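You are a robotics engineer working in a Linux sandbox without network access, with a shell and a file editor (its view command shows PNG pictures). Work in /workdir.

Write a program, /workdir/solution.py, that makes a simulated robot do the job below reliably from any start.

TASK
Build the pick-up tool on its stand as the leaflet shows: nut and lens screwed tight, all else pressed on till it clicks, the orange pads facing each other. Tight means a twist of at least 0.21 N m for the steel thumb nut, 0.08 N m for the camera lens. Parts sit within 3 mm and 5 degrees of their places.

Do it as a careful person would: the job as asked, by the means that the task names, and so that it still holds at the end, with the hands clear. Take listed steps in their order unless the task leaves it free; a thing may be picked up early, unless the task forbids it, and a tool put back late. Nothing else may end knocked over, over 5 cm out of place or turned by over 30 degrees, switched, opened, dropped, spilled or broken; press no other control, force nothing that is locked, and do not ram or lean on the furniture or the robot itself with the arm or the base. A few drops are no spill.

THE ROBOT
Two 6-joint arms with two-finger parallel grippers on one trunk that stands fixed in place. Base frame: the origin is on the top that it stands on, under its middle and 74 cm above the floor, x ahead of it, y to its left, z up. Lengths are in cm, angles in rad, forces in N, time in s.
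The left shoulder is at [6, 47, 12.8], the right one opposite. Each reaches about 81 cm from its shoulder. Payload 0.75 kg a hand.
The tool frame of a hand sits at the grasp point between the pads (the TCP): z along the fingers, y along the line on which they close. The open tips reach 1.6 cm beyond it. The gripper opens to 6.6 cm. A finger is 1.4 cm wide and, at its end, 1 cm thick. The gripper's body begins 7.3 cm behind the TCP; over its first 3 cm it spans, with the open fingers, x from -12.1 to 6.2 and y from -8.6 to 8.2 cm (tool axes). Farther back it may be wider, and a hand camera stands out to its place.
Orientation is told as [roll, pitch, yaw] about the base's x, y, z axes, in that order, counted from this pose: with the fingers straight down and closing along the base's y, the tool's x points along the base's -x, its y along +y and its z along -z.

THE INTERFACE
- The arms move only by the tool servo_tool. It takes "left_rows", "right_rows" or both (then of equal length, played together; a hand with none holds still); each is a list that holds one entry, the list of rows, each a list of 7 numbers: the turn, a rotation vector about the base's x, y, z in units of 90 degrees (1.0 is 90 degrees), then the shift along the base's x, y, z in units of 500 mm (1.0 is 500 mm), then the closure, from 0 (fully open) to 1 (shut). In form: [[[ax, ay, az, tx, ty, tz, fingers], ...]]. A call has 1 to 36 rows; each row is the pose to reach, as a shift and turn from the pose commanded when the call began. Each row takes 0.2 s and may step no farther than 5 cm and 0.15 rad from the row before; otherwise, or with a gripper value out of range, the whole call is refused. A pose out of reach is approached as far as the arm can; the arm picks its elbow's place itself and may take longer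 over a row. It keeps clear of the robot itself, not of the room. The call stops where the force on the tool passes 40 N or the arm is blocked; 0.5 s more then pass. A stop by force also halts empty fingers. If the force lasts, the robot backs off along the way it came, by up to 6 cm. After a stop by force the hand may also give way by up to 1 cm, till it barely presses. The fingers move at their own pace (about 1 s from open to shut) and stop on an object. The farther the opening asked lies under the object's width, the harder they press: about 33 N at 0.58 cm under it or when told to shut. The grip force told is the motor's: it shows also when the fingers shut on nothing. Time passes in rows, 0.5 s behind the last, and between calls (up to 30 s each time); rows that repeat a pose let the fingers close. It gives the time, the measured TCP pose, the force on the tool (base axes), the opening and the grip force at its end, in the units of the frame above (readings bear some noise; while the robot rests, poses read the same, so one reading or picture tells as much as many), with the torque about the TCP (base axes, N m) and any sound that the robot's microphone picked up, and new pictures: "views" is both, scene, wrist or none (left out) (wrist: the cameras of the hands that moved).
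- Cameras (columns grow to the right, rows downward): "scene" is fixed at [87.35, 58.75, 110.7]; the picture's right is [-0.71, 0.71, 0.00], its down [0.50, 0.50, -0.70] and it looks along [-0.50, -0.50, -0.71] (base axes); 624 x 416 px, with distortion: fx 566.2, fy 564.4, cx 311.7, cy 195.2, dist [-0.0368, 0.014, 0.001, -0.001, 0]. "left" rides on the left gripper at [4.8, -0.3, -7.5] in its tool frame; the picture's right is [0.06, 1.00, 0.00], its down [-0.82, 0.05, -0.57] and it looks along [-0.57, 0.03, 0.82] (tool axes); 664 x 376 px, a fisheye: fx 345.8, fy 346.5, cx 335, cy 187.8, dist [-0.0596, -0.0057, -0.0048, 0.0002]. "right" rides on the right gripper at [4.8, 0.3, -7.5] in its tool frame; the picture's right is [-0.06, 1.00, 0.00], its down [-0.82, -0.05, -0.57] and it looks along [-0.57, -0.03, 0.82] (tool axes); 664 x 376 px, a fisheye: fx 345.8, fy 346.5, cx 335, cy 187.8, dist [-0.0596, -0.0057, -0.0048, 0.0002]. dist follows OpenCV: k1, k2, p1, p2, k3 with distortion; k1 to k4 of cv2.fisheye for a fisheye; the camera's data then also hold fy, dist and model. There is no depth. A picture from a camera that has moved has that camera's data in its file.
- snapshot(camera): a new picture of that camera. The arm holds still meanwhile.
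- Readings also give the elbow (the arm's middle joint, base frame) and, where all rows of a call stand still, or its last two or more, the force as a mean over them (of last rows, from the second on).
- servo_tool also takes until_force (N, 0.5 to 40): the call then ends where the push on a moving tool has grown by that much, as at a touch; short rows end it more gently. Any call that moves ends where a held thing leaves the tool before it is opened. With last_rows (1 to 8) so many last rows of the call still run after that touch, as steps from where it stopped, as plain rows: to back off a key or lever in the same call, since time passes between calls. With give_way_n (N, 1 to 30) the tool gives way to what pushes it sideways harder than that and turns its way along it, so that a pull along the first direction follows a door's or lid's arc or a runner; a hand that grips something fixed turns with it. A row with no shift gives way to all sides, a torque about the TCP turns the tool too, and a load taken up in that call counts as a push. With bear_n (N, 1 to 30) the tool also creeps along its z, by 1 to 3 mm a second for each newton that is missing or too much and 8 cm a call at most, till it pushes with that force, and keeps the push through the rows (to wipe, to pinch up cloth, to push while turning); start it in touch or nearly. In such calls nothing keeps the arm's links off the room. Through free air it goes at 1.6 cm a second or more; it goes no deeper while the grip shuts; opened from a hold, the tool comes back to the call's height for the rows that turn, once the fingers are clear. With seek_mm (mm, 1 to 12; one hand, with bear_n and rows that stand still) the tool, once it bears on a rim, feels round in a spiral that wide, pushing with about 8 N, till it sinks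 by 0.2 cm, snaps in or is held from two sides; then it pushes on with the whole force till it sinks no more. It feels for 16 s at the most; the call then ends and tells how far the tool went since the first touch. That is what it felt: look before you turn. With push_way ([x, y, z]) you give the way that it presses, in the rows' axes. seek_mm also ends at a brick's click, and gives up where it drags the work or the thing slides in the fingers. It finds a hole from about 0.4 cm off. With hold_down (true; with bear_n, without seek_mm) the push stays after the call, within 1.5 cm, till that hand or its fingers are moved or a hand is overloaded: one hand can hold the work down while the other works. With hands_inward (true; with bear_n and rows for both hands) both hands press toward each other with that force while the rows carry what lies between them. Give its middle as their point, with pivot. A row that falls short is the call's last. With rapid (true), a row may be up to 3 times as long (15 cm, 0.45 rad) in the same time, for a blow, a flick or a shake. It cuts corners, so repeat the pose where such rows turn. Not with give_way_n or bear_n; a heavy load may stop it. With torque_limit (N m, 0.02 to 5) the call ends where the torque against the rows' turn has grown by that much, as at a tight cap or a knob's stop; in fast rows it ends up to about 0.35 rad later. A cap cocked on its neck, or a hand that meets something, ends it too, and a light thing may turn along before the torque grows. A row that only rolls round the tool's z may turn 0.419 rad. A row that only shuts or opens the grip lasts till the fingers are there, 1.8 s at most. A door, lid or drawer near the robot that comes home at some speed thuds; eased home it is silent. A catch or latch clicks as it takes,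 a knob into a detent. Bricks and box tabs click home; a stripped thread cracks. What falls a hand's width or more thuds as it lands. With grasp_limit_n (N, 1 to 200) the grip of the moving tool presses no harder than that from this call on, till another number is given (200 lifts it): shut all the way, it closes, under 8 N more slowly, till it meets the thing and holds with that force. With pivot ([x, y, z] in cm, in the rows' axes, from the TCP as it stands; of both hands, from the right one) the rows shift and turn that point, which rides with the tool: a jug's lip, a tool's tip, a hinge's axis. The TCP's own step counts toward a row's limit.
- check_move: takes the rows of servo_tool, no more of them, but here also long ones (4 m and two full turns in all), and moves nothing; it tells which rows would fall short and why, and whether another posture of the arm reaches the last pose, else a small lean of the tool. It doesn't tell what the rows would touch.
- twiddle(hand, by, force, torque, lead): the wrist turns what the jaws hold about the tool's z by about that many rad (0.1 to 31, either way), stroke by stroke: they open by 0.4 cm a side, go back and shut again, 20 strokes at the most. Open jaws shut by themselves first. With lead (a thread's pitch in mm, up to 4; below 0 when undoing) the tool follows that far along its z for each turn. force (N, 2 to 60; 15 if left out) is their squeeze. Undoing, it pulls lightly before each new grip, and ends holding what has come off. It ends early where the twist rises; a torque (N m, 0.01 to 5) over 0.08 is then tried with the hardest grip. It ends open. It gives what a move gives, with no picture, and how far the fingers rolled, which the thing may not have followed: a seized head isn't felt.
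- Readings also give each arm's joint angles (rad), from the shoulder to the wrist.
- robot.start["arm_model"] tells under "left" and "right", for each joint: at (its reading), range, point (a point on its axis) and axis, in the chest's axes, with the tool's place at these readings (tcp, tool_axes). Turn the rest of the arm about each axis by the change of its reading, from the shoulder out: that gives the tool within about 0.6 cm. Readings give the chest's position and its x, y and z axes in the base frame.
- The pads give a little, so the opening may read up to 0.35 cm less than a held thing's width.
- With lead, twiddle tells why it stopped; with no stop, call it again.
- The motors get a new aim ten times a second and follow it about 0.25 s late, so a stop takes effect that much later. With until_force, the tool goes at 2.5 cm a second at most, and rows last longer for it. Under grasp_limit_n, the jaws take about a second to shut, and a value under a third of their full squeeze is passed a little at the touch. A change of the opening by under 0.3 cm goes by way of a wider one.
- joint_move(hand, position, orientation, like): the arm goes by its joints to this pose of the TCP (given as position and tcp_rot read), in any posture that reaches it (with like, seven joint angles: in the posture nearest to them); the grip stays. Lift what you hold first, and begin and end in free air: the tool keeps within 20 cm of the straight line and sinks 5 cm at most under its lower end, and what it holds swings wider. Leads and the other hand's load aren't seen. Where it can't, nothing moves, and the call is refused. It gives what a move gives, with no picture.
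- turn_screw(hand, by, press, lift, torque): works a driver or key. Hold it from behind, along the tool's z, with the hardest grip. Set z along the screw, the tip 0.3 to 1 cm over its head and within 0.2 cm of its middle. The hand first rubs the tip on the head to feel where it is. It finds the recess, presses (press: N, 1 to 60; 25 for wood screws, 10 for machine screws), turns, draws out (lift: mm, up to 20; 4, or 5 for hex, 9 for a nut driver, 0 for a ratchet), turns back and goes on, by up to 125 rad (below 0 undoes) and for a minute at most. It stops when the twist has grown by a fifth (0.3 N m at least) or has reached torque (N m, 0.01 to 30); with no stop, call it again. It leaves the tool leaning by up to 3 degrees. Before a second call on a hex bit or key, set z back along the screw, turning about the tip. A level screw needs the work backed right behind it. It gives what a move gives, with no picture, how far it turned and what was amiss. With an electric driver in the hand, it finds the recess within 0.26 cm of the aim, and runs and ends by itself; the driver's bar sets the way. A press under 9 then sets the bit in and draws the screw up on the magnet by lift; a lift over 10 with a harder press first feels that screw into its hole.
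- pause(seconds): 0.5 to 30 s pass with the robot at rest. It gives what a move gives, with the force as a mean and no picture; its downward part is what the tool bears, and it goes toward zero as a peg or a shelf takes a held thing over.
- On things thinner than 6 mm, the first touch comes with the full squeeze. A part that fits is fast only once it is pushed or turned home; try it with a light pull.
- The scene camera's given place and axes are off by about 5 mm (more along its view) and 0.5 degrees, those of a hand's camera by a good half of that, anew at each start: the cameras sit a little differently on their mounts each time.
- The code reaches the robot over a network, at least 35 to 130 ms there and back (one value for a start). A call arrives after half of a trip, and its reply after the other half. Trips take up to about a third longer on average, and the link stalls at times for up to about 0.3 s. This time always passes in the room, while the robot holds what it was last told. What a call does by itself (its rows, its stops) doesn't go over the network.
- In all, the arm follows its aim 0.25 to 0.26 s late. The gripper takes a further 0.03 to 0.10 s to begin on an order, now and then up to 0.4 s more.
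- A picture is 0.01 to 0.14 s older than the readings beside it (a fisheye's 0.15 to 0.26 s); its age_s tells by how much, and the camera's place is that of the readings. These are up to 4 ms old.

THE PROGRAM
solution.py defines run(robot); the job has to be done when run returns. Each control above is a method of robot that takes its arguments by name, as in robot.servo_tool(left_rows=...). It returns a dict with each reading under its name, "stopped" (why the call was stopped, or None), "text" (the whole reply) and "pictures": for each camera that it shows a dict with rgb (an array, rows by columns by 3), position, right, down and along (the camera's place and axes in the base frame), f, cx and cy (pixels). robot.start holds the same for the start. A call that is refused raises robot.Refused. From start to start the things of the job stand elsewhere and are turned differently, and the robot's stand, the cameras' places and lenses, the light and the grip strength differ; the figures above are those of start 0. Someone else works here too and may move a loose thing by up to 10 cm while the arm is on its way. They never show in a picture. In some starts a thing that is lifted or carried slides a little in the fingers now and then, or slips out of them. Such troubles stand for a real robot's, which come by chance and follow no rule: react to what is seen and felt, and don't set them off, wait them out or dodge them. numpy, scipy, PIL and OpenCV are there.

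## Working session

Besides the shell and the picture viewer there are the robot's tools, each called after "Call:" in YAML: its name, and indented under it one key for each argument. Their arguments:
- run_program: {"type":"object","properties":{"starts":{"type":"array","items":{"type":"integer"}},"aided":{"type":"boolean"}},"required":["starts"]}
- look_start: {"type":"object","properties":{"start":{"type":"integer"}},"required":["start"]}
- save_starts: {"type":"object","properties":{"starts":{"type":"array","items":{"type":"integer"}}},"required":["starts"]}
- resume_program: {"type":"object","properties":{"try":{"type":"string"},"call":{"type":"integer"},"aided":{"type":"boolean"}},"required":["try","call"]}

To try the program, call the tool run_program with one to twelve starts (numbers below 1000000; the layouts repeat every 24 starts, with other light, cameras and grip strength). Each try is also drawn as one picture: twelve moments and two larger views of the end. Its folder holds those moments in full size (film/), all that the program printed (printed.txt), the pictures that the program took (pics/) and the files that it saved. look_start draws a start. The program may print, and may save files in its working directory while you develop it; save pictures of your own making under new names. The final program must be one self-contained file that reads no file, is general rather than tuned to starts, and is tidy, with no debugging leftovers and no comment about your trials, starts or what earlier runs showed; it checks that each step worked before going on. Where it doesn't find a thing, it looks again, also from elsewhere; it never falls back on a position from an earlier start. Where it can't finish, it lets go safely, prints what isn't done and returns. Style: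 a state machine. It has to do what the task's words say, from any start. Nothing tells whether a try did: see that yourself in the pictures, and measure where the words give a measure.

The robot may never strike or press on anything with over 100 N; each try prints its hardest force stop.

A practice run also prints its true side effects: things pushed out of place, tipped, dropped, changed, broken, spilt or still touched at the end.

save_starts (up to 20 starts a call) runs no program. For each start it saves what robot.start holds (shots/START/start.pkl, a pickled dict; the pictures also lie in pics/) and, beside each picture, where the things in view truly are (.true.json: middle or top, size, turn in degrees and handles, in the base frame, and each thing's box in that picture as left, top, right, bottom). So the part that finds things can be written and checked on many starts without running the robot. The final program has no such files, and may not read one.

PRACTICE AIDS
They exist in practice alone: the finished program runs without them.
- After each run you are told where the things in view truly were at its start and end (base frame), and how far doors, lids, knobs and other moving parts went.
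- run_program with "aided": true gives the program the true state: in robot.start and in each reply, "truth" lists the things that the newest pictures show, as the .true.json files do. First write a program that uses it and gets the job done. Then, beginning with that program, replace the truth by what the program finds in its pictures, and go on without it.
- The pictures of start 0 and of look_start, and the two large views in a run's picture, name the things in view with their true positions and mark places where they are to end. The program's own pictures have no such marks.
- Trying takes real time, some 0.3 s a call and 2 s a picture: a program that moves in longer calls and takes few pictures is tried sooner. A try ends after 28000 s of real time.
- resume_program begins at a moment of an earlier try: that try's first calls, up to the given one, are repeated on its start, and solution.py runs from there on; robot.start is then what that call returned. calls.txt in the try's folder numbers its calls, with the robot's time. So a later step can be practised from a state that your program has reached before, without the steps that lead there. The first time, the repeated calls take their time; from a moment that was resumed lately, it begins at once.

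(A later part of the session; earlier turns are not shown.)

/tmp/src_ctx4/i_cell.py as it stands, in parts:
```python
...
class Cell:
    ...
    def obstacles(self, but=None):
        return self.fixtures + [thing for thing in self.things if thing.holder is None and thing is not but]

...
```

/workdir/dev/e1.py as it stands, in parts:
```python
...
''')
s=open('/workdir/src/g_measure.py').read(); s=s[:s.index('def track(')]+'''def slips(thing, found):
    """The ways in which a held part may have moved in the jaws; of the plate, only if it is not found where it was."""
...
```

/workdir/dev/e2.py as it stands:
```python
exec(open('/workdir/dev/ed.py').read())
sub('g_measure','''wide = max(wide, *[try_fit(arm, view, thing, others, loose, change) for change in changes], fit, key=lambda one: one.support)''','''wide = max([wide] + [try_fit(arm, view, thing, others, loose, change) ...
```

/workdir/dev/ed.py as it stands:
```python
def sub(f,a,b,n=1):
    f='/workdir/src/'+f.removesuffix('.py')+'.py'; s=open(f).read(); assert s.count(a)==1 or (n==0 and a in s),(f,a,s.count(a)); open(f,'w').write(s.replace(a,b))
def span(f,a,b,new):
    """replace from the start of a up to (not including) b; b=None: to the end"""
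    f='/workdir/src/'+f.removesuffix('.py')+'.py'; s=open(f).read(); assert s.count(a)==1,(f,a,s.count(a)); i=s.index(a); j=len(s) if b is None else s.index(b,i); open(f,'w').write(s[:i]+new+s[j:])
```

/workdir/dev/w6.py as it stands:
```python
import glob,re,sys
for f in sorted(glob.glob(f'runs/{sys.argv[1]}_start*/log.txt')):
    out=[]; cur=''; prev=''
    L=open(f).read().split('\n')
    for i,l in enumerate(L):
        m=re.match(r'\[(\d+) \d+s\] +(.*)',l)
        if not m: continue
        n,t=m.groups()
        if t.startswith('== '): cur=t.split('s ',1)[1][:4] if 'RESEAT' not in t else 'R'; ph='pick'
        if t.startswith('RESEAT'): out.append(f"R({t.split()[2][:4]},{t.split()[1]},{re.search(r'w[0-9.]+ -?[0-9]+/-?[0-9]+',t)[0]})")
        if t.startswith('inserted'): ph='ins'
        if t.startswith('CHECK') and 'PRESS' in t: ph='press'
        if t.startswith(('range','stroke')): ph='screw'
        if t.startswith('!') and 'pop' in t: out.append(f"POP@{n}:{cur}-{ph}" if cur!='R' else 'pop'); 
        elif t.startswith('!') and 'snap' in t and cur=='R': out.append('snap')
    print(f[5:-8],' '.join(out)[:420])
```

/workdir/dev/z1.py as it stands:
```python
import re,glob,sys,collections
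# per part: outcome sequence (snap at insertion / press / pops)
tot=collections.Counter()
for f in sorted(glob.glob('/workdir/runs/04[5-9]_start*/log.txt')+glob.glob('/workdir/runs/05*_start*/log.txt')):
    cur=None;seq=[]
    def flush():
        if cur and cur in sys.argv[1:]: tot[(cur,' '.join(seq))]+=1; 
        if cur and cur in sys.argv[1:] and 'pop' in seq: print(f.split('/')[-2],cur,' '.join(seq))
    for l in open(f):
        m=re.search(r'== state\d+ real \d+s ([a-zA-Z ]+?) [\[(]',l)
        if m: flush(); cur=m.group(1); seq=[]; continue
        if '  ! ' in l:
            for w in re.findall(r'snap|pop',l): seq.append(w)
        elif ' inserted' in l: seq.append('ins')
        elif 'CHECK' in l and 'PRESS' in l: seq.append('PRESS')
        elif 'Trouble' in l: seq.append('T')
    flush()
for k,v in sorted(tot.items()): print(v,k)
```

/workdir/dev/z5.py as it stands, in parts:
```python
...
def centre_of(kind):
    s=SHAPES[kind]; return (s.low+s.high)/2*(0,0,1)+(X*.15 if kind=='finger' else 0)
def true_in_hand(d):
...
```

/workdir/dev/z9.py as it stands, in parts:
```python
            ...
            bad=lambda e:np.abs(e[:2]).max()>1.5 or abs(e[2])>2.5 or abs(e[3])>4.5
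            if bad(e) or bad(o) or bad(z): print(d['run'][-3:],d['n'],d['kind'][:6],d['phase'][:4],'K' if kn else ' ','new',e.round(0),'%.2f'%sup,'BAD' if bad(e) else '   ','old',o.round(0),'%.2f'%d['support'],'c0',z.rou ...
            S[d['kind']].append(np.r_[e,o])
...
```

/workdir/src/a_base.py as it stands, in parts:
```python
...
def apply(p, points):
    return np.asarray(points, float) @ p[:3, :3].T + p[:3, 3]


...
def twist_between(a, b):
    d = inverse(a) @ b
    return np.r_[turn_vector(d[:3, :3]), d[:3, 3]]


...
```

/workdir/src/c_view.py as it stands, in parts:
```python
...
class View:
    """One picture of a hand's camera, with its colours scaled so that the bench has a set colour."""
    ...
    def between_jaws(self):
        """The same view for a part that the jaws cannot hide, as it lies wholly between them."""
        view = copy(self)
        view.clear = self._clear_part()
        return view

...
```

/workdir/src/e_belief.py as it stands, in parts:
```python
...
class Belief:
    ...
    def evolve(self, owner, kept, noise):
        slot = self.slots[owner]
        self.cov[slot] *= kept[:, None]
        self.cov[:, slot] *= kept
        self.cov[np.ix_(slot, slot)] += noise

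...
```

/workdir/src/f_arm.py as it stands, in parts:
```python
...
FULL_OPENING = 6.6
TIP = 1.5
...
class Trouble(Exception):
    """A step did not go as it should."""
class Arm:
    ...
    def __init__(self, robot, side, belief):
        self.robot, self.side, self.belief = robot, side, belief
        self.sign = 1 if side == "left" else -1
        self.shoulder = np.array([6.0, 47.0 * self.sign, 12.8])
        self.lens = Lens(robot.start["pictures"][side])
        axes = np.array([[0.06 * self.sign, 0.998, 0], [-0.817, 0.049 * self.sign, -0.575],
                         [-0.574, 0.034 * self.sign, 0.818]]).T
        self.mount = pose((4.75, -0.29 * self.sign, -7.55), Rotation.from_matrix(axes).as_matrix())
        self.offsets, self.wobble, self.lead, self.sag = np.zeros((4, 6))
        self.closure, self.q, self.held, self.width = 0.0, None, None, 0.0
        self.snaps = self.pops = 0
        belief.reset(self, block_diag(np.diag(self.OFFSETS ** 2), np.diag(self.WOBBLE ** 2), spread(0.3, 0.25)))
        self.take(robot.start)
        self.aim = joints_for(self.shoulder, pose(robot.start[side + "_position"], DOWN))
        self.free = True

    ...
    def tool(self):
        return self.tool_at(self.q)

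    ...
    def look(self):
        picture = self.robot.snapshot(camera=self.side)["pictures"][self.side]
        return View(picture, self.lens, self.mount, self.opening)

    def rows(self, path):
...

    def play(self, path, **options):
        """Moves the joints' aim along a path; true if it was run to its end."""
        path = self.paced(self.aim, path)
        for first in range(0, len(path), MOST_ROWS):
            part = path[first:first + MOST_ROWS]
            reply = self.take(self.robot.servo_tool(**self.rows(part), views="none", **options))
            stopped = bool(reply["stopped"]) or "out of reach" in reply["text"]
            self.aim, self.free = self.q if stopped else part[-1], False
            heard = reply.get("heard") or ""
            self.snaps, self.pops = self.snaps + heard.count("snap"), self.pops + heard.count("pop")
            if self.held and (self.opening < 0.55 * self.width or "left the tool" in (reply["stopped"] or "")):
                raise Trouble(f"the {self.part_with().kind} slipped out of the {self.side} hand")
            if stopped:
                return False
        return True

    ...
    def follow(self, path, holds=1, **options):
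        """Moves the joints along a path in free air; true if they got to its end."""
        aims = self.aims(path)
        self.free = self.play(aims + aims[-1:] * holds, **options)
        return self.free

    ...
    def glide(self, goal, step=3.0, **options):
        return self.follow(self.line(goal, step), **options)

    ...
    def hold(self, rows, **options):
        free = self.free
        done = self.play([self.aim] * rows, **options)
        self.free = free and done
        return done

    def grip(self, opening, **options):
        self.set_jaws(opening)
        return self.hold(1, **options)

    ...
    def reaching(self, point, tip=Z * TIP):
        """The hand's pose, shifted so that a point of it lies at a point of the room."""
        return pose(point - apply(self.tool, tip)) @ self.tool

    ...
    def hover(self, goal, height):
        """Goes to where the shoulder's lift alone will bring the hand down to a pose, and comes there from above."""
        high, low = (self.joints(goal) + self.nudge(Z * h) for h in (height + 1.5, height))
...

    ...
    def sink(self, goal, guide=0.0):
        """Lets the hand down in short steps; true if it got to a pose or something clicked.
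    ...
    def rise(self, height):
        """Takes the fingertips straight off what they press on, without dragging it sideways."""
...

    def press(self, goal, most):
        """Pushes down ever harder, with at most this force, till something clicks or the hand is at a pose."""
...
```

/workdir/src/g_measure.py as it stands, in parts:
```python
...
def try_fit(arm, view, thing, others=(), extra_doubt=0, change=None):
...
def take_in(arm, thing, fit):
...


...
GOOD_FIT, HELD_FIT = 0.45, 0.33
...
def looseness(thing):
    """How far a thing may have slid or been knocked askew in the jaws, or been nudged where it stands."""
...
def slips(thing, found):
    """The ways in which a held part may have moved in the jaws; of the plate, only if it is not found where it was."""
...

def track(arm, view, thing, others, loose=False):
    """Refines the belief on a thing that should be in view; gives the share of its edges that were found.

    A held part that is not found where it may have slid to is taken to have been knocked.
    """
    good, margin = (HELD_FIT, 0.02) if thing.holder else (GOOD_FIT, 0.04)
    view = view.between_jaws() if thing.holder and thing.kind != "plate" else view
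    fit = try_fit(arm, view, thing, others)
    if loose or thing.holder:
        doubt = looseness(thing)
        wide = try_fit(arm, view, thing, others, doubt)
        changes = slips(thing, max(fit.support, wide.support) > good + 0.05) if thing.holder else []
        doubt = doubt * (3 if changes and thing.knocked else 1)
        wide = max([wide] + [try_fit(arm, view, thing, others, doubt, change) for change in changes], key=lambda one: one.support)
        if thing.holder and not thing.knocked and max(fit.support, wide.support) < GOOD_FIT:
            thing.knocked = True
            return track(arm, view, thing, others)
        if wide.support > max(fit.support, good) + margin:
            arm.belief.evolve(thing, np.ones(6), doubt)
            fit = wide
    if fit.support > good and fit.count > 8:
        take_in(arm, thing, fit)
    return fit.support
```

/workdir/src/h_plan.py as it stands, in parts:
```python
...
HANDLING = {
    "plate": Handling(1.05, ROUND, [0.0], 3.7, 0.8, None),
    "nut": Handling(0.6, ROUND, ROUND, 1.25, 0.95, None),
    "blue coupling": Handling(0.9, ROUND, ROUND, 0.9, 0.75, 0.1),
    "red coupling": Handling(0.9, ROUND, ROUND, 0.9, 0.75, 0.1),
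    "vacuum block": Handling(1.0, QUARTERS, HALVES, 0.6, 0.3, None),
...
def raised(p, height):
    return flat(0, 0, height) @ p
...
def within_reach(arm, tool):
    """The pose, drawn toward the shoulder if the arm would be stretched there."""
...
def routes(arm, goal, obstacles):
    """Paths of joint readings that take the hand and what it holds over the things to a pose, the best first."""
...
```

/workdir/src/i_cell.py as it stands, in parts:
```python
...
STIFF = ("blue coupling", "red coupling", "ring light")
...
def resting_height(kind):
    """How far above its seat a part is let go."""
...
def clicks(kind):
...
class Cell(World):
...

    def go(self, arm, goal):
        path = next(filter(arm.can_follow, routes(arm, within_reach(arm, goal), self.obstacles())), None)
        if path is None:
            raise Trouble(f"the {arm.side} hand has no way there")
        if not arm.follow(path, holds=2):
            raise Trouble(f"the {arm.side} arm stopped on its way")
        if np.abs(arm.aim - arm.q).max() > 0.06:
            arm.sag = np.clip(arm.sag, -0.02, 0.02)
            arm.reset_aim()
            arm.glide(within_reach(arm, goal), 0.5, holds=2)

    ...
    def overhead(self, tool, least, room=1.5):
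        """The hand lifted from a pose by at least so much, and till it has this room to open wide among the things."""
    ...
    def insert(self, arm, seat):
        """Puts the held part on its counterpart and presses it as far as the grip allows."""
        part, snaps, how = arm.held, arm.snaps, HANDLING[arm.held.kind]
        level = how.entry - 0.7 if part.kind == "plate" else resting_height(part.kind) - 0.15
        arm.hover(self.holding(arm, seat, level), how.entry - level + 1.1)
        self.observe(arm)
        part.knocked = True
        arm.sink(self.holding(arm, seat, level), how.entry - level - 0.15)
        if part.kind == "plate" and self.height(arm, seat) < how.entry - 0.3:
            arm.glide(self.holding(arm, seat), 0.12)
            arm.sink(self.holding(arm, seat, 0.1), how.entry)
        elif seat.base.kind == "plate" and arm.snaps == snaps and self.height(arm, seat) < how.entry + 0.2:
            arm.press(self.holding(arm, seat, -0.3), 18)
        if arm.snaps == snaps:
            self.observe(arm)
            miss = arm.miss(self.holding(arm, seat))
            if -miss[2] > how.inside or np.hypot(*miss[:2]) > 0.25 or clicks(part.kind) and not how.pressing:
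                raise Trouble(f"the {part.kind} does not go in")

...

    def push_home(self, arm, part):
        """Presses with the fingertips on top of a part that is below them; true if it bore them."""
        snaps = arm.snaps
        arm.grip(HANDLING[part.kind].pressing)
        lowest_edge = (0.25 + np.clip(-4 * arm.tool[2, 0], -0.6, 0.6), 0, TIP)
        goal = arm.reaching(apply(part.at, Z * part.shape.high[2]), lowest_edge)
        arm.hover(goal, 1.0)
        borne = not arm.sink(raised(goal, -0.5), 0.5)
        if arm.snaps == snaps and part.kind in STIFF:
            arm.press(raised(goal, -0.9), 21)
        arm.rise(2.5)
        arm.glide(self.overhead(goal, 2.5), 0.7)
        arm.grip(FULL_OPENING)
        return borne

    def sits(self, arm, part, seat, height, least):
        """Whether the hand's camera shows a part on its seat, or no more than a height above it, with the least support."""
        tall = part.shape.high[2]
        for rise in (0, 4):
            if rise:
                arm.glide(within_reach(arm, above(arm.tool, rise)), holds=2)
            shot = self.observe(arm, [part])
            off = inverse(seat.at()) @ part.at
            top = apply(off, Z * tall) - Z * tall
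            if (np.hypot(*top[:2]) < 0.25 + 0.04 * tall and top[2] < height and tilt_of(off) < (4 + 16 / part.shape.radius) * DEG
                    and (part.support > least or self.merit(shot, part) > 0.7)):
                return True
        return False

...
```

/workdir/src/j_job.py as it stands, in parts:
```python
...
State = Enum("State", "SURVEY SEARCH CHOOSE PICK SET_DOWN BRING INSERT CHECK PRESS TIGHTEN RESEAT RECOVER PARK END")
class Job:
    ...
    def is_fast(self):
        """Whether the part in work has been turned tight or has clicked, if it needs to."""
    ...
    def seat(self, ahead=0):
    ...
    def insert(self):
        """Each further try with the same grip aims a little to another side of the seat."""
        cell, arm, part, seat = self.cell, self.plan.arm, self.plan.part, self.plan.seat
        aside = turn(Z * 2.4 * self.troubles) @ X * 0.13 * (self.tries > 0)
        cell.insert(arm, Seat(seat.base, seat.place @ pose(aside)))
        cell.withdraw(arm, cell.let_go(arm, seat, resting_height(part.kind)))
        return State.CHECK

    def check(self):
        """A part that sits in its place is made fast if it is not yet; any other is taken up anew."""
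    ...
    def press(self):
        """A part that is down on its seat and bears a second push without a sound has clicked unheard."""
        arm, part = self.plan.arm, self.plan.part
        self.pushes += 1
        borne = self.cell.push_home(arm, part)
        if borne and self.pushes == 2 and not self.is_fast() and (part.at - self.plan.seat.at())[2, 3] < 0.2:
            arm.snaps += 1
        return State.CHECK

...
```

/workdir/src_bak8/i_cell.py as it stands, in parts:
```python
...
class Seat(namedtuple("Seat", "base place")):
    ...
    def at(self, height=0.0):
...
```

```bash
cd /workdir && cat > /tmp/e.py <<'EOF'
exec(open('/workdir/dev/ed.py').read())
span('g_measure.py','def track(',None,'''def track(arm, view, thing, others, loose=False):
    """Refines the belief on a thing that should be in view; gives the share of its edges that were found.

    A held part that is not found where it may have slid to is taken to have been knocked.
    """
    good, margin = (HELD_FIT, 0.02 if thing.knocked else 0.08) if thing.holder else (GOOD_FIT, 0.04)
    view = view.between_jaws() if thing.holder and thing.kind != "plate" else view
    fit = try_fit(arm, view, thing, others)

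    def worth(other):
        """A fit counts for less if it shows fewer edges than the plain one, or is turned far."""
        turned = np.linalg.norm(twist_between(fit.guess, other.seen_at)[:3])
        return other.support * min(1, (other.count + 1) / (fit.count + 1)) - 0.25 * turned * (thing.kind != "plate")

    if loose or thing.holder:
        doubt = looseness(thing)
        wide = try_fit(arm, view, thing, others, doubt)
        changes = slips(thing, max(fit.support, wide.support) > good + 0.05) if thing.holder else []
        doubt = doubt * (3 if changes and thing.knocked else 1)
        wide = max([wide] + [try_fit(arm, view, thing, others, doubt, change) for change in changes], key=worth)
        if thing.holder and not thing.knocked and max(fit.support, wide.support) < GOOD_FIT:
            thing.knocked = True
            return track(arm, view, thing, others)
        if worth(wide) > worth(fit) + margin and wide.support > good + 0.02:
            arm.belief.evolve(thing, np.ones(6), doubt)
            fit = wide
    if fit.support > good and fit.count > 8:
        take_in(arm, thing, fit)
    return fit.support
''')
EOF
python3 /tmp/e.py; sed -i "s/+(X\*.15 if kind=='finger' else 0)/+(X*.15 if kind=='finger' else 0)-Z*.4*(kind=='gripper body')/" dev/z5.py; sed -i 's/if bad(e) or bad(o) or bad(z): print/if bad(e) or bad(o) and d["kind"]!="cup": print/' dev/z9.py;  time (python3 dev/z9.py 0 > /tmp/a0.txt & python3 dev/z9.py 1 > /tmp/a1.txt; wait); cat /tmp/a0.txt /tmp/a1.txt
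```

```text
147 762 cup inse K new [  2.  -0.  -1. -10.] 0.52 BAD old [-1. -0.  2. -2.] 0.61 c0 [  2.   0.  -0. -10.]
151 824 cup brin K new [-1.  1.  1. -5.] 0.50 BAD old [-2.  1.  2. -4.] 0.53 c0 [ 0.  1. -2. -6.]
152 774 finger set_   new [ 1. -0. -1. -2.] 0.54     old [ 2. -0. -2. -5.] 0.61 c0 [ 1. -0. -1. -2.]
160 792 finger brin   new [-1. -0.  0. -0.] 0.64     old [-2. -0.  0.  0.] 0.66 c0 [-1. -0.  0. -0.]
161 402 camera brin   new [-2.  0.  1.  0.] 0.50 BAD old [-2.  0.  1.  0.] 0.50 c0 [-1. -0.  1.  1.]
163 835 lens brin K new [ 1.  0. -0.  0.] 0.40     old [ 2.  0. -0.  0.] 0.40 c0 [ 1. -0.  0.  0.]
165 253 blue c brin   new [-1. -0. -1.  0.] 0.51     old [-2. -0.  0.  0.] 0.55 c0 [-1.  0. -1.  0.]
blue coupling  14 rms new [0.5 0.4 0.6 1.2] old [0.6 0.4 0.6 1.7] med new [0.3 0.2 0.5 0.5] old [0.3 0.2 0.3 0.6]
vacuum block   12 rms new [0.7 0.4 0.4 0.5] old [0.6 0.4 0.5 0.5] med new [0.3 0.2 0.4 0.4] old [0.3 0.2 0.3 0.4]
lens           21 rms new [0.7 0.4 0.6 0.4] old [0.7 0.4 0.7 0.4] med new [0.5 0.1 0.5 0.3] old [0.6 0.1 0.6 0.3]
cup            23 rms new [0.7 0.6 0.8 2.4] old [1.7 0.5 1.9 2.7] med new [0.4 0.4 0.5 0.5] old [1.6 0.3 1.9 1.7]
finger         22 rms new [0.6 0.4 0.7 0.7] old [0.6 0.4 0.8 1.1] med new [0.4 0.2 0.6 0.3] old [0.4 0.3 0.6 0.4]
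ring light     15 rms new [0.5 0.3 0.6 0.6] old [0.6 0.3 0.3 0.2] med new [0.4 0.2 0.3 0.2] old [0.6 0.2 0.2 0.2]
nut            15 rms new [0.7 0.5 0.4 0.5] old [0.7 0.5 0.4 0.4] med new [0.6 0.4 0.3 0.3] old [0.6 0.4 0.3 0.3]
red coupling   10 rms new [0.6 0.3 0.6 0.4] old [0.7 0.3 0.9 1.2] med new [0.3 0.3 0.6 0.3] old [0.7 0.2 0.5 0.6]
gripper body   13 rms new [0.5 0.4 0.5 0.4] old [0.4 0.4 0.6 0.3] med new [0.4 0.4 0.3 0.3] old [0.4 0.4 0.3 0.2]
diffuser       12 rms new [0.6 0.4 0.8 0.3] old [0.6 0.4 0.9 0.3] med new [0.3 0.3 0.7 0.3] old [0.3 0.3 0.8 0.3]
camera         10 rms new [0.7 0.4 1.  0.2] old [0.7 0.4 1.  0.2] med new [0.1 0.4 0.9 0.1] old [0.2 0.3 0.9 0.1]
153 888 finger brin   new [-1.  0.  1. -0.] 0.62     old [-2.  0.  1. -0.] 0.61 c0 [-1.  0.  1. -0.]
154 317 blue c brin   new [-0. -1.  0. -0.] 0.53     old [ -4.  -0.   2. -14.] 0.70 c0 [-0. -1.  1. -0.]
154 319 blue c inse   new [-0. -0.  1.  0.] 0.50     old [ -4.   0.   2. -11.] 0.70 c0 [-0. -1.  1.  0.]
154 341 blue c inse K new [ -4.  -0.   9. -24.] 0.10 BAD old [  2.   0.  12. -32.] 0.42 c0 [ -4.  -1.   9. -24.]
154 346 blue c set_ K new [ -4.   1.   9. -15.] 0.12 BAD old [  2.   3.  12. -30.] 0.50 c0 [ -4.   0.   9. -15.]
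154 500 blue c inse   new [-0.  0.  1. -1.] 0.57     old [-4. -0.  2. 13.] 0.63 c0 [-1.  0.  1. -1.]
154 516 blue c inse K new [  1.   0.   9. -58.] 0.12 BAD old [ -3.  -0.   9. -50.] 0.15 c0 [  1.   0.   9. -58.]
154 521 blue c set_ K new [  2.   0.   6. -35.] 0.18 BAD old [ -2.   0.   7. -46.] 0.09 c0 [  2.   1.   7. -35.]
154 607 blue c brin   new [-0.  0.  1. -0.] 0.53     old [ -4.  -0.   1. -15.] 0.61 c0 [-0.  0.  2.  0.]
154 609 blue c inse   new [-0.  0. -0.  0.] 0.54     old [ -4.  -0.   0. -12.] 0.62 c0 [-0.  0.  1.  0.]
154 630 blue c inse K new [-5. -0.  7. -7.] 0.12 BAD old [ -3.  -0.   9. -19.] 0.37 c0 [-5.  0.  8. -7.]
154 635 blue c brin K new [ -3.   0. -10. -14.] 0.36 BAD old [-0. -0.  0. -2.] 0.72 c0 [ -5.  -0.   7. -14.]
154 640 blue c set_ K new [ -1.   0. -23.  35.] 0.38 BAD old [-0. -1. -2. -1.] 0.49 c0 [-5. -0.  6. 32.]
160 402 camera brin   new [-2.  0.  1.  0.] 0.48 BAD old [-2.  0.  1.  0.] 0.48 c0 [-1.  0.  0. -0.]
163 1558 ring l inse   new [-2. -0. -1. -0.] 0.56 BAD old [-2. -0. -1. -0.] 0.57 c0 [-1. -0.  1.  0.]
163 1575 ring l inse K new [-2. -0.  0. -1.] 0.65 BAD old [-2. -0.  0. -1.] 0.65 c0 [-2. -1.  8. -1.]
nut            18 rms new [0.5 0.3 0.4 0.5] old [0.5 0.3 0.4 0.5] med new [0.4 0.3 0.4 0.4] old [0.4 0.2 0.4 0.3]
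red coupling   13 rms new [0.3 0.3 0.8 0.7] old [0.4 0.3 1.  0.7] med new [0.2 0.2 0.7 0.2] old [0.3 0.2 0.8 0.3]
camera         12 rms new [0.8 0.4 0.8 0.4] old [0.9 0.4 0.9 0.4] med new [0.7 0.3 0.8 0.3] old [0.8 0.3 0.8 0.3]
cup            35 rms new [0.5 0.5 0.9 0.8] old [1.6 0.5 2.4 1.4] med new [0.4 0.4 0.6 0.5] old [1.4 0.4 2.1 0.8]
finger         26 rms new [0.7 0.4 0.8 0.9] old [0.7 0.4 0.9 1. ] med new [0.5 0.3 0.6 0.3] old [0.5 0.3 0.7 0.4]
diffuser       10 rms new [0.4 0.3 0.8 0.3] old [0.4 0.3 0.9 0.3] med new [0.3 0.3 0.7 0.2] old [0.3 0.3 0.7 0.2]
blue coupling  21 rms new [ 2.   0.4  6.7 18. ] old [ 2.3  0.6  5.  19.2] med new [0.6 0.2 1.  0.4] old [1.1 0.2 1.1 2. ]
vacuum block   10 rms new [0.6 0.4 0.4 0.4] old [0.6 0.4 0.5 0.3] med new [0.5 0.3 0.3 0.3] old [0.5 0.3 0.4 0.3]
ring light     18 rms new [0.8 0.5 0.4 0.4] old [0.8 0.5 0.4 0.4] med new [0.7 0.3 0.3 0.3] old [0.7 0.3 0.2 0.3]
gripper body   10 rms new [0.4 0.4 0.6 0.4] old [0.4 0.4 0.6 0.4] med new [0.2 0.4 0.5 0.2] old [0.2 0.4 0.5 0.2]
lens           14 rms new [0.7 0.4 0.6 0.3] old [0.7 0.4 0.6 1.1] med new [0.6 0.3 0.4 0.2] old [0.6 0.3 0.5 0.2]
real	1m7.215s
user	2m7.812s
sys	0m3.278s
```

```bash
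cd /workdir && python3 dev/w6.py 048 | cut -c1-400; cat dev/wrap.py dev/quiet.py | head -80; cat dev/rp.py
```

```text
048_start147 POP@568:lens-screw R(came,6,w4.02 1/-0) snap
048_start148 POP@472:lens-pick R(came,6,w4.02 -90/-0) snap POP@955:ring-pick R(came,6,w4.05 180/-48) snap
048_start151 POP@573:lens-pick POP@666:lens-screw R(came,6,w4.02 0/-0) snap POP@966:ring-pick R(came,6,w4.03 -180/-48) R(came,9,w4.03 -179/-48) snap POP@1070:diff-pick R(came,6,w4.03 -179/-48) R(came,9,w4.03 -179/-48) snap
048_start152 POP@466:lens-pick POP@521:lens-screw R(came,6,w4.02 -0/-0) snap POP@861:ring-pick R(came,6,w4.03 -180/-48) snap
048_start153 POP@451:lens-pick R(came,6,w4.02 0/0) snap POP@955:ring-press R(came,6,w4.03 -180/-48) snap POP@1015:diff-pick R(came,6,w4.03 -179/-48) snap
048_start154 POP@1125:lens-pick POP@1172:lens-screw R(came,6,w4.02 -90/0) snap POP@1488:ring-pick R(came,6,w4.08 -180/-48) snap
048_start157 
048_start160 POP@466:lens-screw POP@502:lens-screw R(came,6,w4.02 -0/-0) snap POP@819:fing-press R(grip,6,w5.20 0/-0) R(grip,9,w5.20 0/-0) R(grip,14,w5.20 0/-0) R(fing,6,w1.40 90/-0) pop R(grip,200,w5.20 0/-0) R(fing,9,w1.39 91/-0) snap R(fing,9,w1.38 91/-0) pop R(grip,6,w5.20 0/-0) R(fing,14,w1.38 92/-0) snap R(fing,14,w1.38 92/-0) R(grip,9,w5.20 0/-0) R(fing,6,w1.38 89/0) pop R(fing,200,w1.39 93
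048_start161 POP@448:lens-pick POP@480:lens-screw R(came,6,w4.02 -0/0) snap POP@773:ring-pick R(came,6,w4.03 180/-48) snap
048_start162 POP@489:lens-pick R(came,6,w4.02 -0/-0) snap POP@860:ring-pick R(came,6,w4.03 -180/-48) snap
048_start163 POP@859:lens-screw R(came,6,w4.03 -179/-0) snap POP@1565:ring-pick R(came,6,w4.04 180/-48) snap
048_start165 POP@457:lens-screw R(came,6,w4.03 -90/-0) snap
import pickle, time, sys, traceback
np.set_printoptions(precision=2,suppress=True,linewidth=170)
class Logged:
    def __init__(s,robot,n=0):
        s.Refused=robot.Refused; s._r=robot; s.start=robot.start; s.n=n; s.f=open('calls.pkl','wb'); s.truth={}; s.last=robot.start; s._rec('start',{},robot.start); s.t0=time.time()
    def _rec(s,name,kw,r):
        import os; os.makedirs('snaps',exist_ok=True); q=dict(r); q['pictures']={}
        for h,p in (r.get('pictures') or {}).items():
            cv2.imwrite(f'snaps/{s.n}_{h}.png',np.ascontiguousarray(p['rgb'][...,::-1]),[cv2.IMWRITE_PNG_COMPRESSION,1]); q['pictures'][h]={**p,'rgb':f'snaps/{s.n}_{h}.png'}
        pickle.dump((s.n,name,kw,q),s.f); s.f.flush()
        if r.get('truth') and r.get('pictures'): s.truth=r['truth']
    def __getattr__(s,name):
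        def call(**kw):
            s.n+=1
            r=getattr(s._r,name)(**kw); s._rec(name,kw,r)
            if 'left_position' in r: s.last=r
            return r
        return call
def notes(r): return ' | '.join(l for l in r['text'].split('\n') if not l.startswith(('t:','left_','right_','chest','left joints allow','right joints allow')))
KIND={'adapter plate':'plate','steel thumb nut':'nut','red air coupling':'red coupling','blue air coupling':'blue coupling','black camera':'camera','camera lens':'lens','ring light':'ring light','white diffuser':'diffuser','gripper body':'gripper body','vacuum block':'vacuum block','gripper finger':'finger','suction cup':'cup','finger rest':'rest'}
def true_pose(t):
    return flat(t['centre'][0],t['centre'][1],t['foot_top_z'][0],t['yaw']*DEG)@flat(-0.15*(t['name']=='gripper finger'),0)
def truth_list(tr):
    if isinstance(tr,dict): tr=tr.get('things') or [t for v in tr.values() if isinstance(v,list) for t in v]
    return [t for t in tr if t['name'] in KIND]
def register():
    import types
    m=types.ModuleType('<run_path>'); m.__dict__.update(globals()); sys.modules['<run_path>']=m
def load_state(run,n):
    import glob
    register(); return pickle.load(open(glob.glob(f'/workdir/runs/{run}*/state{n}.pkl')[0],'rb'))
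_out=open('log.txt','w')
def log(*a):
    s=' '.join(map(str,(f'[{R.n} {R.last["t"]:.0f}s]',*a))); _out.write(s+'\n'); _out.flush()
    if str(a[0]).startswith(('Trouble','Not','No ','The ','END')): _print(s)
# replay: runs the real Job code from a saved state on the recorded replies
if 'Job' not in globals(): exec(open('/workdir/dev/load.py').read())
cv2.setNumThreads(1)
class Done(BaseException): pass
class Rep:
    class Refused(Exception): pass
    def __init__(s,C,n,end): s.C={c[0]:c for c in C}; s.n=n; s.end=end; s.truth=None; s.start=C[0][3]
    def __getattr__(s,name):
        def call(**kw):
            n=s.n+1
            if name=='check_move':
                if n in s.C and s.C[n][1]==name: s.n=n; return s.C[n][3]
                return {'text':'every row is in reach'}
            while n<=s.end and (n not in s.C or s.C[n][1]=='check_move'): n+=1
            if n>s.end or s.C[n][1]!=name: raise Done(f'{n} {name} vs {s.C.get(n,(0,0))[1]}')
            s.n=n; r=s.C[n][3]
            if name=='snapshot': s.rgb=r['pictures'][kw['camera']]['rgb']; s.truth=r.get('truth')
            return r
        return call
_look=Arm.look
def look(a):
    v=_look(a); v.rgb=a.robot.rgb; v.n=a.robot.n; return v
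Arm.look=look
def states(run): return sorted(int(f.split('state')[-1][:-4]) for f in glob.glob(f'/workdir/runs/{run}/state*.pkl'))
def play(run,end,C=None,frm=None):
    n=max(k for k in states(run) if k<(frm or end)); j=job_of(run,n); R=Rep(C or calls(run),n,end)
    while R.C.get(R.n+1,(0,0))[1] in('snapshot','check_move'): R.n+=1
    for o in j.cell.arms+[j.cell]: o.robot=R
    j.cell.allowed=lambda *a:True
    try: j.run(State.CHOOSE)
    except Done as e: j.why=str(e)
    return j,R
```

```bash
cd /workdir && cat > /tmp/e.py <<'EOF'
exec(open('/workdir/dev/ed.py').read())
# looks that also listen
sub('f_arm.py','''        picture = self.robot.snapshot(camera=self.side)["pictures"][self.side]
        return View(picture, self.lens, self.mount, self.opening)
''','''        """Takes a picture in a call that holds still, which unlike a snapshot also tells the sounds."""
        self.hold(1, views="wrist")
        return View(self.reply["pictures"][self.side], self.lens, self.mount, self.opening)
''')
sub('f_arm.py','def play(self, path, **options):','def play(self, path, views="none", **options):')
sub('f_arm.py','views="none", **options))\n            stopped','views=views, **options))\n            stopped')
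sub('f_arm.py','''        self.snaps = self.pops = 0
''','''        self.snaps, self.pops, self.ways_back = 0, 0, []
''')
# retrace
span('i_cell.py','    def go(self, arm, goal):','        if not arm.follow(path, holds=2):','''    def go(self, arm, goal):
        """Moves a hand over the things to a pose; an empty one that finds no way first goes back as it came."""
        path = next(filter(arm.can_follow, routes(arm, within_reach(arm, goal), self.obstacles())), None)
        if path is None:
            if arm.held or not arm.ways_back or not arm.follow(arm.ways_back.pop()):
                raise Trouble(f"the {arm.side} hand has no way there")
            return self.go(arm, goal)
        arm.ways_back = [] if arm.held else arm.ways_back[-2:] + [path[::-1] + [arm.q]]
''')
# deeper sink
sub('i_cell.py','''        level = how.entry - 0.7 if part.kind == "plate" else resting_height(part.kind) - 0.15
''','''        level = how.entry - 0.7 if part.kind == "plate" else -0.35 if clicks(part.kind) else resting_height(part.kind) - 0.15
''')
span('i_cell.py','    def push_home(self, arm, part):','    def sits(','''    def push_home(self, arm, part, seat):
        """Presses with the fingertips on top of a part that is below them; true if it bore them down on its seat."""
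        snaps, top = arm.snaps, Z * part.shape.high[2]
        arm.grip(HANDLING[part.kind].pressing)
        lowest_edge = (0.25 + np.clip(-4 * arm.tool[2, 0], -0.6, 0.6), 0, TIP)
        goal = arm.reaching(apply(part.at, top), lowest_edge)
        arm.hover(goal, 1.0)
        borne = not arm.sink(raised(goal, -0.5), 0.5)
        if arm.snaps == snaps and part.kind in STIFF:
            arm.press(raised(goal, -0.9), 21)
        height = (apply(arm.tool, lowest_edge) - apply(seat.at(), top))[2]
        arm.rise(2.5)
        arm.glide(self.overhead(goal, 2.5), 0.7)
        arm.grip(FULL_OPENING)
        return borne and height < 0.35

''')
span('j_job.py','''        arm, part = self.plan.arm, self.plan.part
        self.pushes += 1''','        return State.CHECK\n\n    def tighten','''        self.pushes += 1
        if self.cell.push_home(self.plan.arm, self.plan.part, self.plan.seat) and self.pushes == 2 and not self.is_fast():
            self.plan.arm.snaps += 1
''')
EOF
python3 /tmp/e.py; grep -n "press\b\|sink False" runs/048_start16[03]/log.txt | head -20; sed -n 20,60p dev/load.py; cat dev/y10.py
```

```text
runs/048_start160/log.txt:30:[124 188s]  sink False  22.0/49 18.3/15 17.3/13 14.4/4 13.4/3 10.5/8 9.2/11 6.9/2 6.4/2 2.6/12 1.1/15 1.1/15 1.1/16 1.1/16 1.1/16 1.1/16 xy [ 1.4 -0.8]
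runs/048_start160/log.txt:226:[818 1057s]  sink False  16.3/5 13.3/7 11.4/2 6.9/4 6.4/9 6.4/8 6.3/8 6.4/9 6.4/9 xy [-0.   0.9]
runs/048_start160/log.txt:248:[871 1134s]  sink False  3.5/0 3.5/0 2.5/2 1.7/2 1.2/3 1.2/3 1.1/4 1.0/4 1.0/4 1.0/4 xy [ 0.3 -0.3]
runs/048_start160/log.txt:273:[923 1213s]  sink False  3.5/0 3.5/1 3.5/1 3.5/1 3.4/1 3.4/1 3.4/1 3.4/1 3.3/1 xy [0.1 0. ]
runs/048_start160/log.txt:275:[931 1222s]  press 18  7.3/1 7.3/1 7.3/1 7.1/1 5.3/2 5.1/3 5.0/3 5.0/2 5.0/3 xy [ 0.1 -0.3]
runs/048_start160/log.txt:316:[1011 1344s]  sink False  3.5/0 3.5/0 3.5/0 3.4/0 3.4/1 3.2/1 3.1/1 3.1/1 3.1/1 xy [ 0.1 -0. ]
runs/048_start160/log.txt:342:[1064 1426s]  sink False  3.5/0 3.5/0 3.5/0 3.5/0 3.5/0 3.5/1 3.5/1 3.4/2 3.4/3 xy [-0.   0.3]
runs/048_start160/log.txt:343:[1072 1435s]  press 18  7.4/3 7.6/4 7.5/5 7.4/5 5.7/4 5.4/6 5.2/5 5.2/5 5.3/7 xy [0.1 0.7]
runs/048_start160/log.txt:351:[1092 1464s]  sink False  3.5/0 3.5/0 3.5/0 3.5/0 3.4/0 3.4/0 3.4/0 3.4/0 3.4/0 xy [-0.  0.]
runs/048_start160/log.txt:367:[1149 1536s]  sink False  17.6/9 12.1/29 10.3/20 9.2/16 9.0/9 7.2/4 7.1/4 7.0/3 6.8/3 6.8/2 6.8/3 xy [0.3 0. ]
runs/048_start160/log.txt:369:[1152 1539s]  press 21 SNAP 10.8/3 9.9/2 6.5/5 6.4/5 xy [ 0.3 -0.4]
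runs/048_start163/log.txt:18:[125 198s]  sink False  11.3/19 9.2/21 6.9/22 4.0/6 3.3/13 1.9/19 1.6/9 1.6/9 1.5/10 1.5/12 1.4/15 xy [1.2 0.9]
runs/048_start163/log.txt:36:[189 318s]  sink False  8.5/37 5.8/21 4.9/20 4.7/19 4.4/19 2.7/21 1.3/21 1.2/21 1.1/20 1.3/22 xy [ 1.5 -1.5]
runs/048_start163/log.txt:94:[424 636s]  sink False  8.3/9 6.3/8 4.7/15 3.7/17 3.6/20 3.5/21 2.4/24 2.4/26 2.4/26 2.0/27 1.6/25 1.5/26 xy [ 1.2 -2.3]
runs/048_start163/log.txt:109:[472 697s]  sink False  19.3/30 15.8/18 13.9/11 12.5/5 9.8/12 8.3/15 6.6/13 6.2/9 3.4/5 1.8/5 1.8/5 1.8/5 1.6/4 1.6/5 1.6/5 xy [0.4 0.2]
runs/048_start163/log.txt:185:[753 1135s]  sink False  15.4/16 14.3/13 11.6/17 10.1/12 8.9/17 8.4/16 8.4/17 8.5/16 8.5/16 8.4/15 xy [-1.5  0.1]
runs/048_start163/log.txt:186:[762 1146s]  press 18  9.9/15 9.0/12 8.2/10 7.8/10 7.6/12 5.9/26 2.4/53 1.9/54 1.2/51 1.2/48 xy [4.8 0. ]
    for run in runs:
        for i,e in enumerate(pickle.load(open(f'/workdir/runs/{run}/log.pkl','rb'))):
            for h in ['left','right']:
                if h in e['r'].get('pictures',{}): out[f'{run[:3]}.{i}{h[0]}']=mkview(e['r'],h)
    return out
def draw(v,items,size=None,zoom=2,centre=None,on_table=False):
    """items: (shape, seen_at[, colour]); size: crop around first item"""
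    pts=[(Outline(v,it[0],it[1]).pixels,it[2] if len(it)>2 else (0,0,255)) for it in items]
    im=np.ascontiguousarray(v.rgb[...,::-1]); o=np.zeros(2); wh=np.array([664,376])*zoom
    if size:
        P=pts[0][0] if len(pts[0][0]) else np.array([[330.,180]]); c=(P.min(0)+P.max(0))/2; wh=np.array(size if np.ndim(size) else (size,size)); zoom=min(wh/(P.max(0)-P.min(0)+24)); o=c-wh/2/zoom
    im=cv2.warpAffine(im,np.array([[1/zoom,0,o[0]],[0,1/zoom,o[1]]]),tuple(int(k) for k in wh),flags=cv2.INTER_CUBIC|cv2.WARP_INVERSE_MAP)
    for P,c in pts:
        for u in (P-o)*zoom: cv2.circle(im,(int(u[0]*16),int(u[1]*16)),16,c,-1,cv2.LINE_AA,4)
    return np.ascontiguousarray(im[::-1,::-1])
def rectify(v,seen_at,z,xr,yr,res=0.02):
    xs,ys=np.meshgrid(np.arange(xr[0],xr[1],res),np.arange(yr[1],yr[0],-res))
    uv=v.lens.project(apply(seen_at,np.dstack([xs,ys,0*xs+z]))).astype(np.float32)
    im=cv2.remap(np.ascontiguousarray(v.rgb[...,::-1]),uv,None,cv2.INTER_CUBIC)
    for x in range(int(xr[0]),int(xr[1])+1):
        for y in range(int(yr[0]),int(yr[1])+1):
            cv2.drawMarker(im,(int(round((x-xr[0])/res)),int(round((yr[1]-y)/res))),(0,0,255) if x%5==0 and y%5==0 else (0,200,0),cv2.MARKER_CROSS,7)
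    return im
SH={'left':np.array([6,47,12.8]),'right':np.array([6,-47,12.8])}
def calls(run):
    f=open(glob.glob(f'/workdir/runs/{run}'+('' if 'start' in run else '*')+'/calls.pkl')[0],'rb'); out=[]
    while True:
        try: out.append(pickle.load(f))
        except Exception: return out
        ps=out[-1][3].get('pictures') or {}
        for h in ps:
            if isinstance(ps[h]['rgb'],str): ps[h]=LazyPic(ps[h]); ps[h].dir=f.name.rsplit('/',1)[0]
class LazyPic(dict):
    def __getitem__(s,k):
        v=dict.__getitem__(s,k)
        return np.ascontiguousarray(cv2.imread(s.dir+'/'+v)[...,::-1]) if k=='rgb' else v
def notes(r): return ' | '.join(l for l in r['text'].split('\n') if not l.startswith(('t:','left_','right_','chest','left joints allow','right joints allow')))
exec(open('/workdir/dev/wrap.py').read())
np.set_printoptions(precision=2,suppress=True,linewidth=170)
class Fake:
    def __init__(s,start): s.start=start
exec(open('/workdir/dev/load.py').read())
def hy(T): return f"{yaw_of(T@pose((0,0,0),DOWN))/DEG:.0f}/{np.degrees(np.arcsin(np.clip(T[2,0],-1,1))):.0f}"
def desc(p): return None if p is None else f"{p.part.kind} {p.part.at[:2,3].round()} {p.arm.side[0]} c{p.cost:.1f} w{p.width:.2f} {hy(p.part.at@p.grip)}>{hy(p.seat.at()@p.grip)}"
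j=job_of(sys.argv[1],int(sys.argv[2])); c=j.cell; c.allowed=lambda *a:True
for part in j.loose_parts():
  for ahead in (0,1):
    P=Planner(c,part); seat=j.seat(ahead)
    placings = priced(P.holds(flat(0, 0), LEANS, seat), P.placing_cost)
    turned = priced([plan._replace(grip=flat(0, 0, 0, angle) @ plan.grip, seat=seat.turned(-angle)) for plan in placings for angle in P.how.turns],P.picking_cost)
    seen=set()
    for p in turned:
        k=hy(p.part.at@p.grip).split('/')[1].replace('-0','0')
        if k not in seen: seen.add(k); print(ahead,desc(p),'pick %.1f'%P.picking_cost(p))
```

```bash
cd /workdir && grep -v " see " runs/048_start160/log.txt | sed -n '/state7[0-9][0-9] real/,$p' | cut -c1-220 | head -60; python3 dev/z1.py cup finger 2>&1 | cut -c1-200 | tail -50
```

```text
[744 944s] == state709 real 1644s finger [  0. -14.] r c16.2 w1.38 -28/0>90/0 (17s)
[747 951s]  merit finger 1.32
[750 957s]  merit finger 1.31
[769 986s]   ! snap 
[769 986s]  sink True SNAP 18.3/13 16.3/2 15.2/8 12.2/1 9.9/14 8.3/9 5.8/3 4.0/6 1.6/4 1.2/2 xy [-0.2  0.1]
[769 986s]  inserted None [ 0.1  0.2 -0.3 -0.7  0.   0. ] grip 4.5
[772 990s] CHECK finger SEARCH sup0.74 [-0.1  0.3 -0.2 -0.   0.3  0.2] true [11.0, -13.6] z9.1 yaw90.0 tilt0
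[776 990s] == state771 real 1713s finger [ 23. -25.] r c6.9 w1.38 -115/0>90/0 (2s)
[780 1001s]  merit finger 1.33
[783 1007s]  merit finger 1.3
[804 1039s]  sink True  19.2/13 16.6/19 14.2/15 12.9/8 10.4/8 9.4/8 7.0/6 5.2/8 1.9/9 1.4/9 0.5/11 xy [-0.8 -0.7]
[805 1039s]  inserted None [-0.2 -0.4 -0.3  1.9 -0.4 -0.2] grip 3.8
[808 1044s] CHECK finger PRESS sup0.68 [-0.  -0.4 -0.7 -0.2 -0.2  0. ] true [11.0, -10.7] z9.1 yaw-91.0 tilt0
[818 1057s]  sink False  16.3/5 13.3/7 11.4/2 6.9/4 6.4/9 6.4/8 6.3/8 6.4/9 6.4/9 xy [-0.   0.9]
[819 1059s]   ! pop 
[822 1062s] CHECK finger PRESS sup0.78 [-0.1 -0.4 -0.9 -0.2 -0.2 -0.1] true [11.0, -10.7] z9.1 yaw-91.0 tilt0
[830 1076s]   ! snap 
[830 1076s]  sink True SNAP 18.6/20 15.0/5 12.4/3 11.5/8 8.6/4 6.4/3 6.5/4 xy [0.3 0.2]
[834 1082s] CHECK finger SEARCH sup0.75 [ 0.  -0.3 -0.4 -0.1 -0.5  0.1] true [11.0, -10.7] z9.1 yaw-91.0 tilt0
[834 1082s] == state833 real 1840s RESEAT (0s)
[836 1082s] RESEAT 6 gripper body [ 11. -12.] r c6.6 w5.20 0/-0>0/-0
[839 1088s]  merit gripper body 0.99
[842 1093s]  merit gripper body 1.02
[850 1106s]  sink True  3.5/0 3.5/0 3.3/0 2.3/1 1.4/1 1.3/1 -5.6/6 xy [-0.5 -0.4]
[852 1112s]  reseated False
[852 1112s] == state852 real 1883s RESEAT (0s)
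[854 1112s] RESEAT 9 gripper body [ 11. -12.] r c6.5 w5.20 0/-0>0/-0
[857 1114s]  merit gripper body 0.98
[860 1118s]  merit gripper body 1.01
[871 1134s]  sink False  3.5/0 3.5/0 2.5/2 1.7/2 1.2/3 1.2/3 1.1/4 1.0/4 1.0/4 1.0/4 xy [ 0.3 -0.3]
[873 1139s]  reseated False
[873 1139s] == state873 real 1924s RESEAT (0s)
[875 1139s] RESEAT 14 gripper body [ 11. -12.] r c6.5 w5.20 0/-0>0/-0
[878 1142s]  merit gripper body 1.01
[881 1146s]  merit gripper body 1.01
[887 1156s]  sink True  3.5/0 3.5/0 3.5/0 3.1/1 0.6/0 xy [-0. -0.]
[889 1162s]  reseated False
[889 1162s] == state889 real 1957s RESEAT (0s)
[891 1162s] RESEAT 6 finger [ 11. -11.] r c1.9 w1.40 90/-0>90/-0
[894 1168s]  merit finger 1.24
[897 1173s]  merit finger 1.15
[899 1179s]   ! pop 
[903 1183s]  sink True  3.5/0 3.4/1 3.2/9 3.0/6 0.4/3 xy [0.  0.3]
[905 1187s]  reseated False
[905 1187s] == state905 real 1991s RESEAT (0s)
[907 1187s] RESEAT 200 gripper body [ 11. -12.] r c6.5 w5.20 0/-0>0/-0
[910 1193s]  merit gripper body 0.98
[913 1198s]  merit gripper body 1.02
[923 1213s]  sink False  3.5/0 3.5/1 3.5/1 3.5/1 3.4/1 3.4/1 3.4/1 3.4/1 3.3/1 xy [0.1 0. ]
[930 1221s]   !  stopped in row 3 (right hand): the force on the tool passed its limit at 40 N (the readings are from after the stop)
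[931 1222s]  press 18  7.3/1 7.3/1 7.3/1 7.1/1 5.3/2 5.1/3 5.0/3 5.0/2 5.0/3 xy [ 0.1 -0.3]
[933 1227s]  reseated False
[933 1227s] == state933 real 2051s RESEAT (0s)
[935 1227s] RESEAT 9 finger [ 11. -10.] r c1.8 w1.39 91/-0>91/-0
[938 1232s]  merit finger 1.22
[941 1237s]  merit finger 1.13
[943 1243s]   ! snap 
[945 1246s]  reseated True
[945 1246s] == state945 real 2077s RESEAT (0s)
[947 1246s] RESEAT 9 finger [ 11. -10.] r c1.8 w1.38 91/-0>91/-0
045_start76 cup ins snap PRESS pop PRESS T
047_start90 cup ins PRESS pop PRESS T
047_start90 cup pop
047_start90 cup pop
048_start160 finger ins PRESS pop PRESS snap
6 ('cup', '')
12 ('cup', 'T')
3 ('cup', 'T ins PRESS snap')
2 ('cup', 'ins PRESS PRESS T')
1 ('cup', 'ins PRESS T')
1 ('cup', 'ins PRESS pop PRESS T')
33 ('cup', 'ins PRESS snap')
4 ('cup', 'ins T')
1 ('cup', 'ins snap PRESS pop PRESS T')
2 ('cup', 'pop')
24 ('cup', 'snap ins')
1 ('cup', 'snap ins T T T')
12 ('finger', '')
9 ('finger', 'T')
1 ('finger', 'T T ins PRESS T')
2 ('finger', 'T T ins PRESS snap')
1 ('finger', 'T snap ins')
1 ('finger', 'ins PRESS pop PRESS snap')
1 ('finger', 'ins PRESS snap')
1 ('finger', 'ins T')
1 ('finger', 'ins T T')
48 ('finger', 'snap ins')
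1 ('finger', 'snap ins T')
1 ('finger', 'snap ins T T T T')
```

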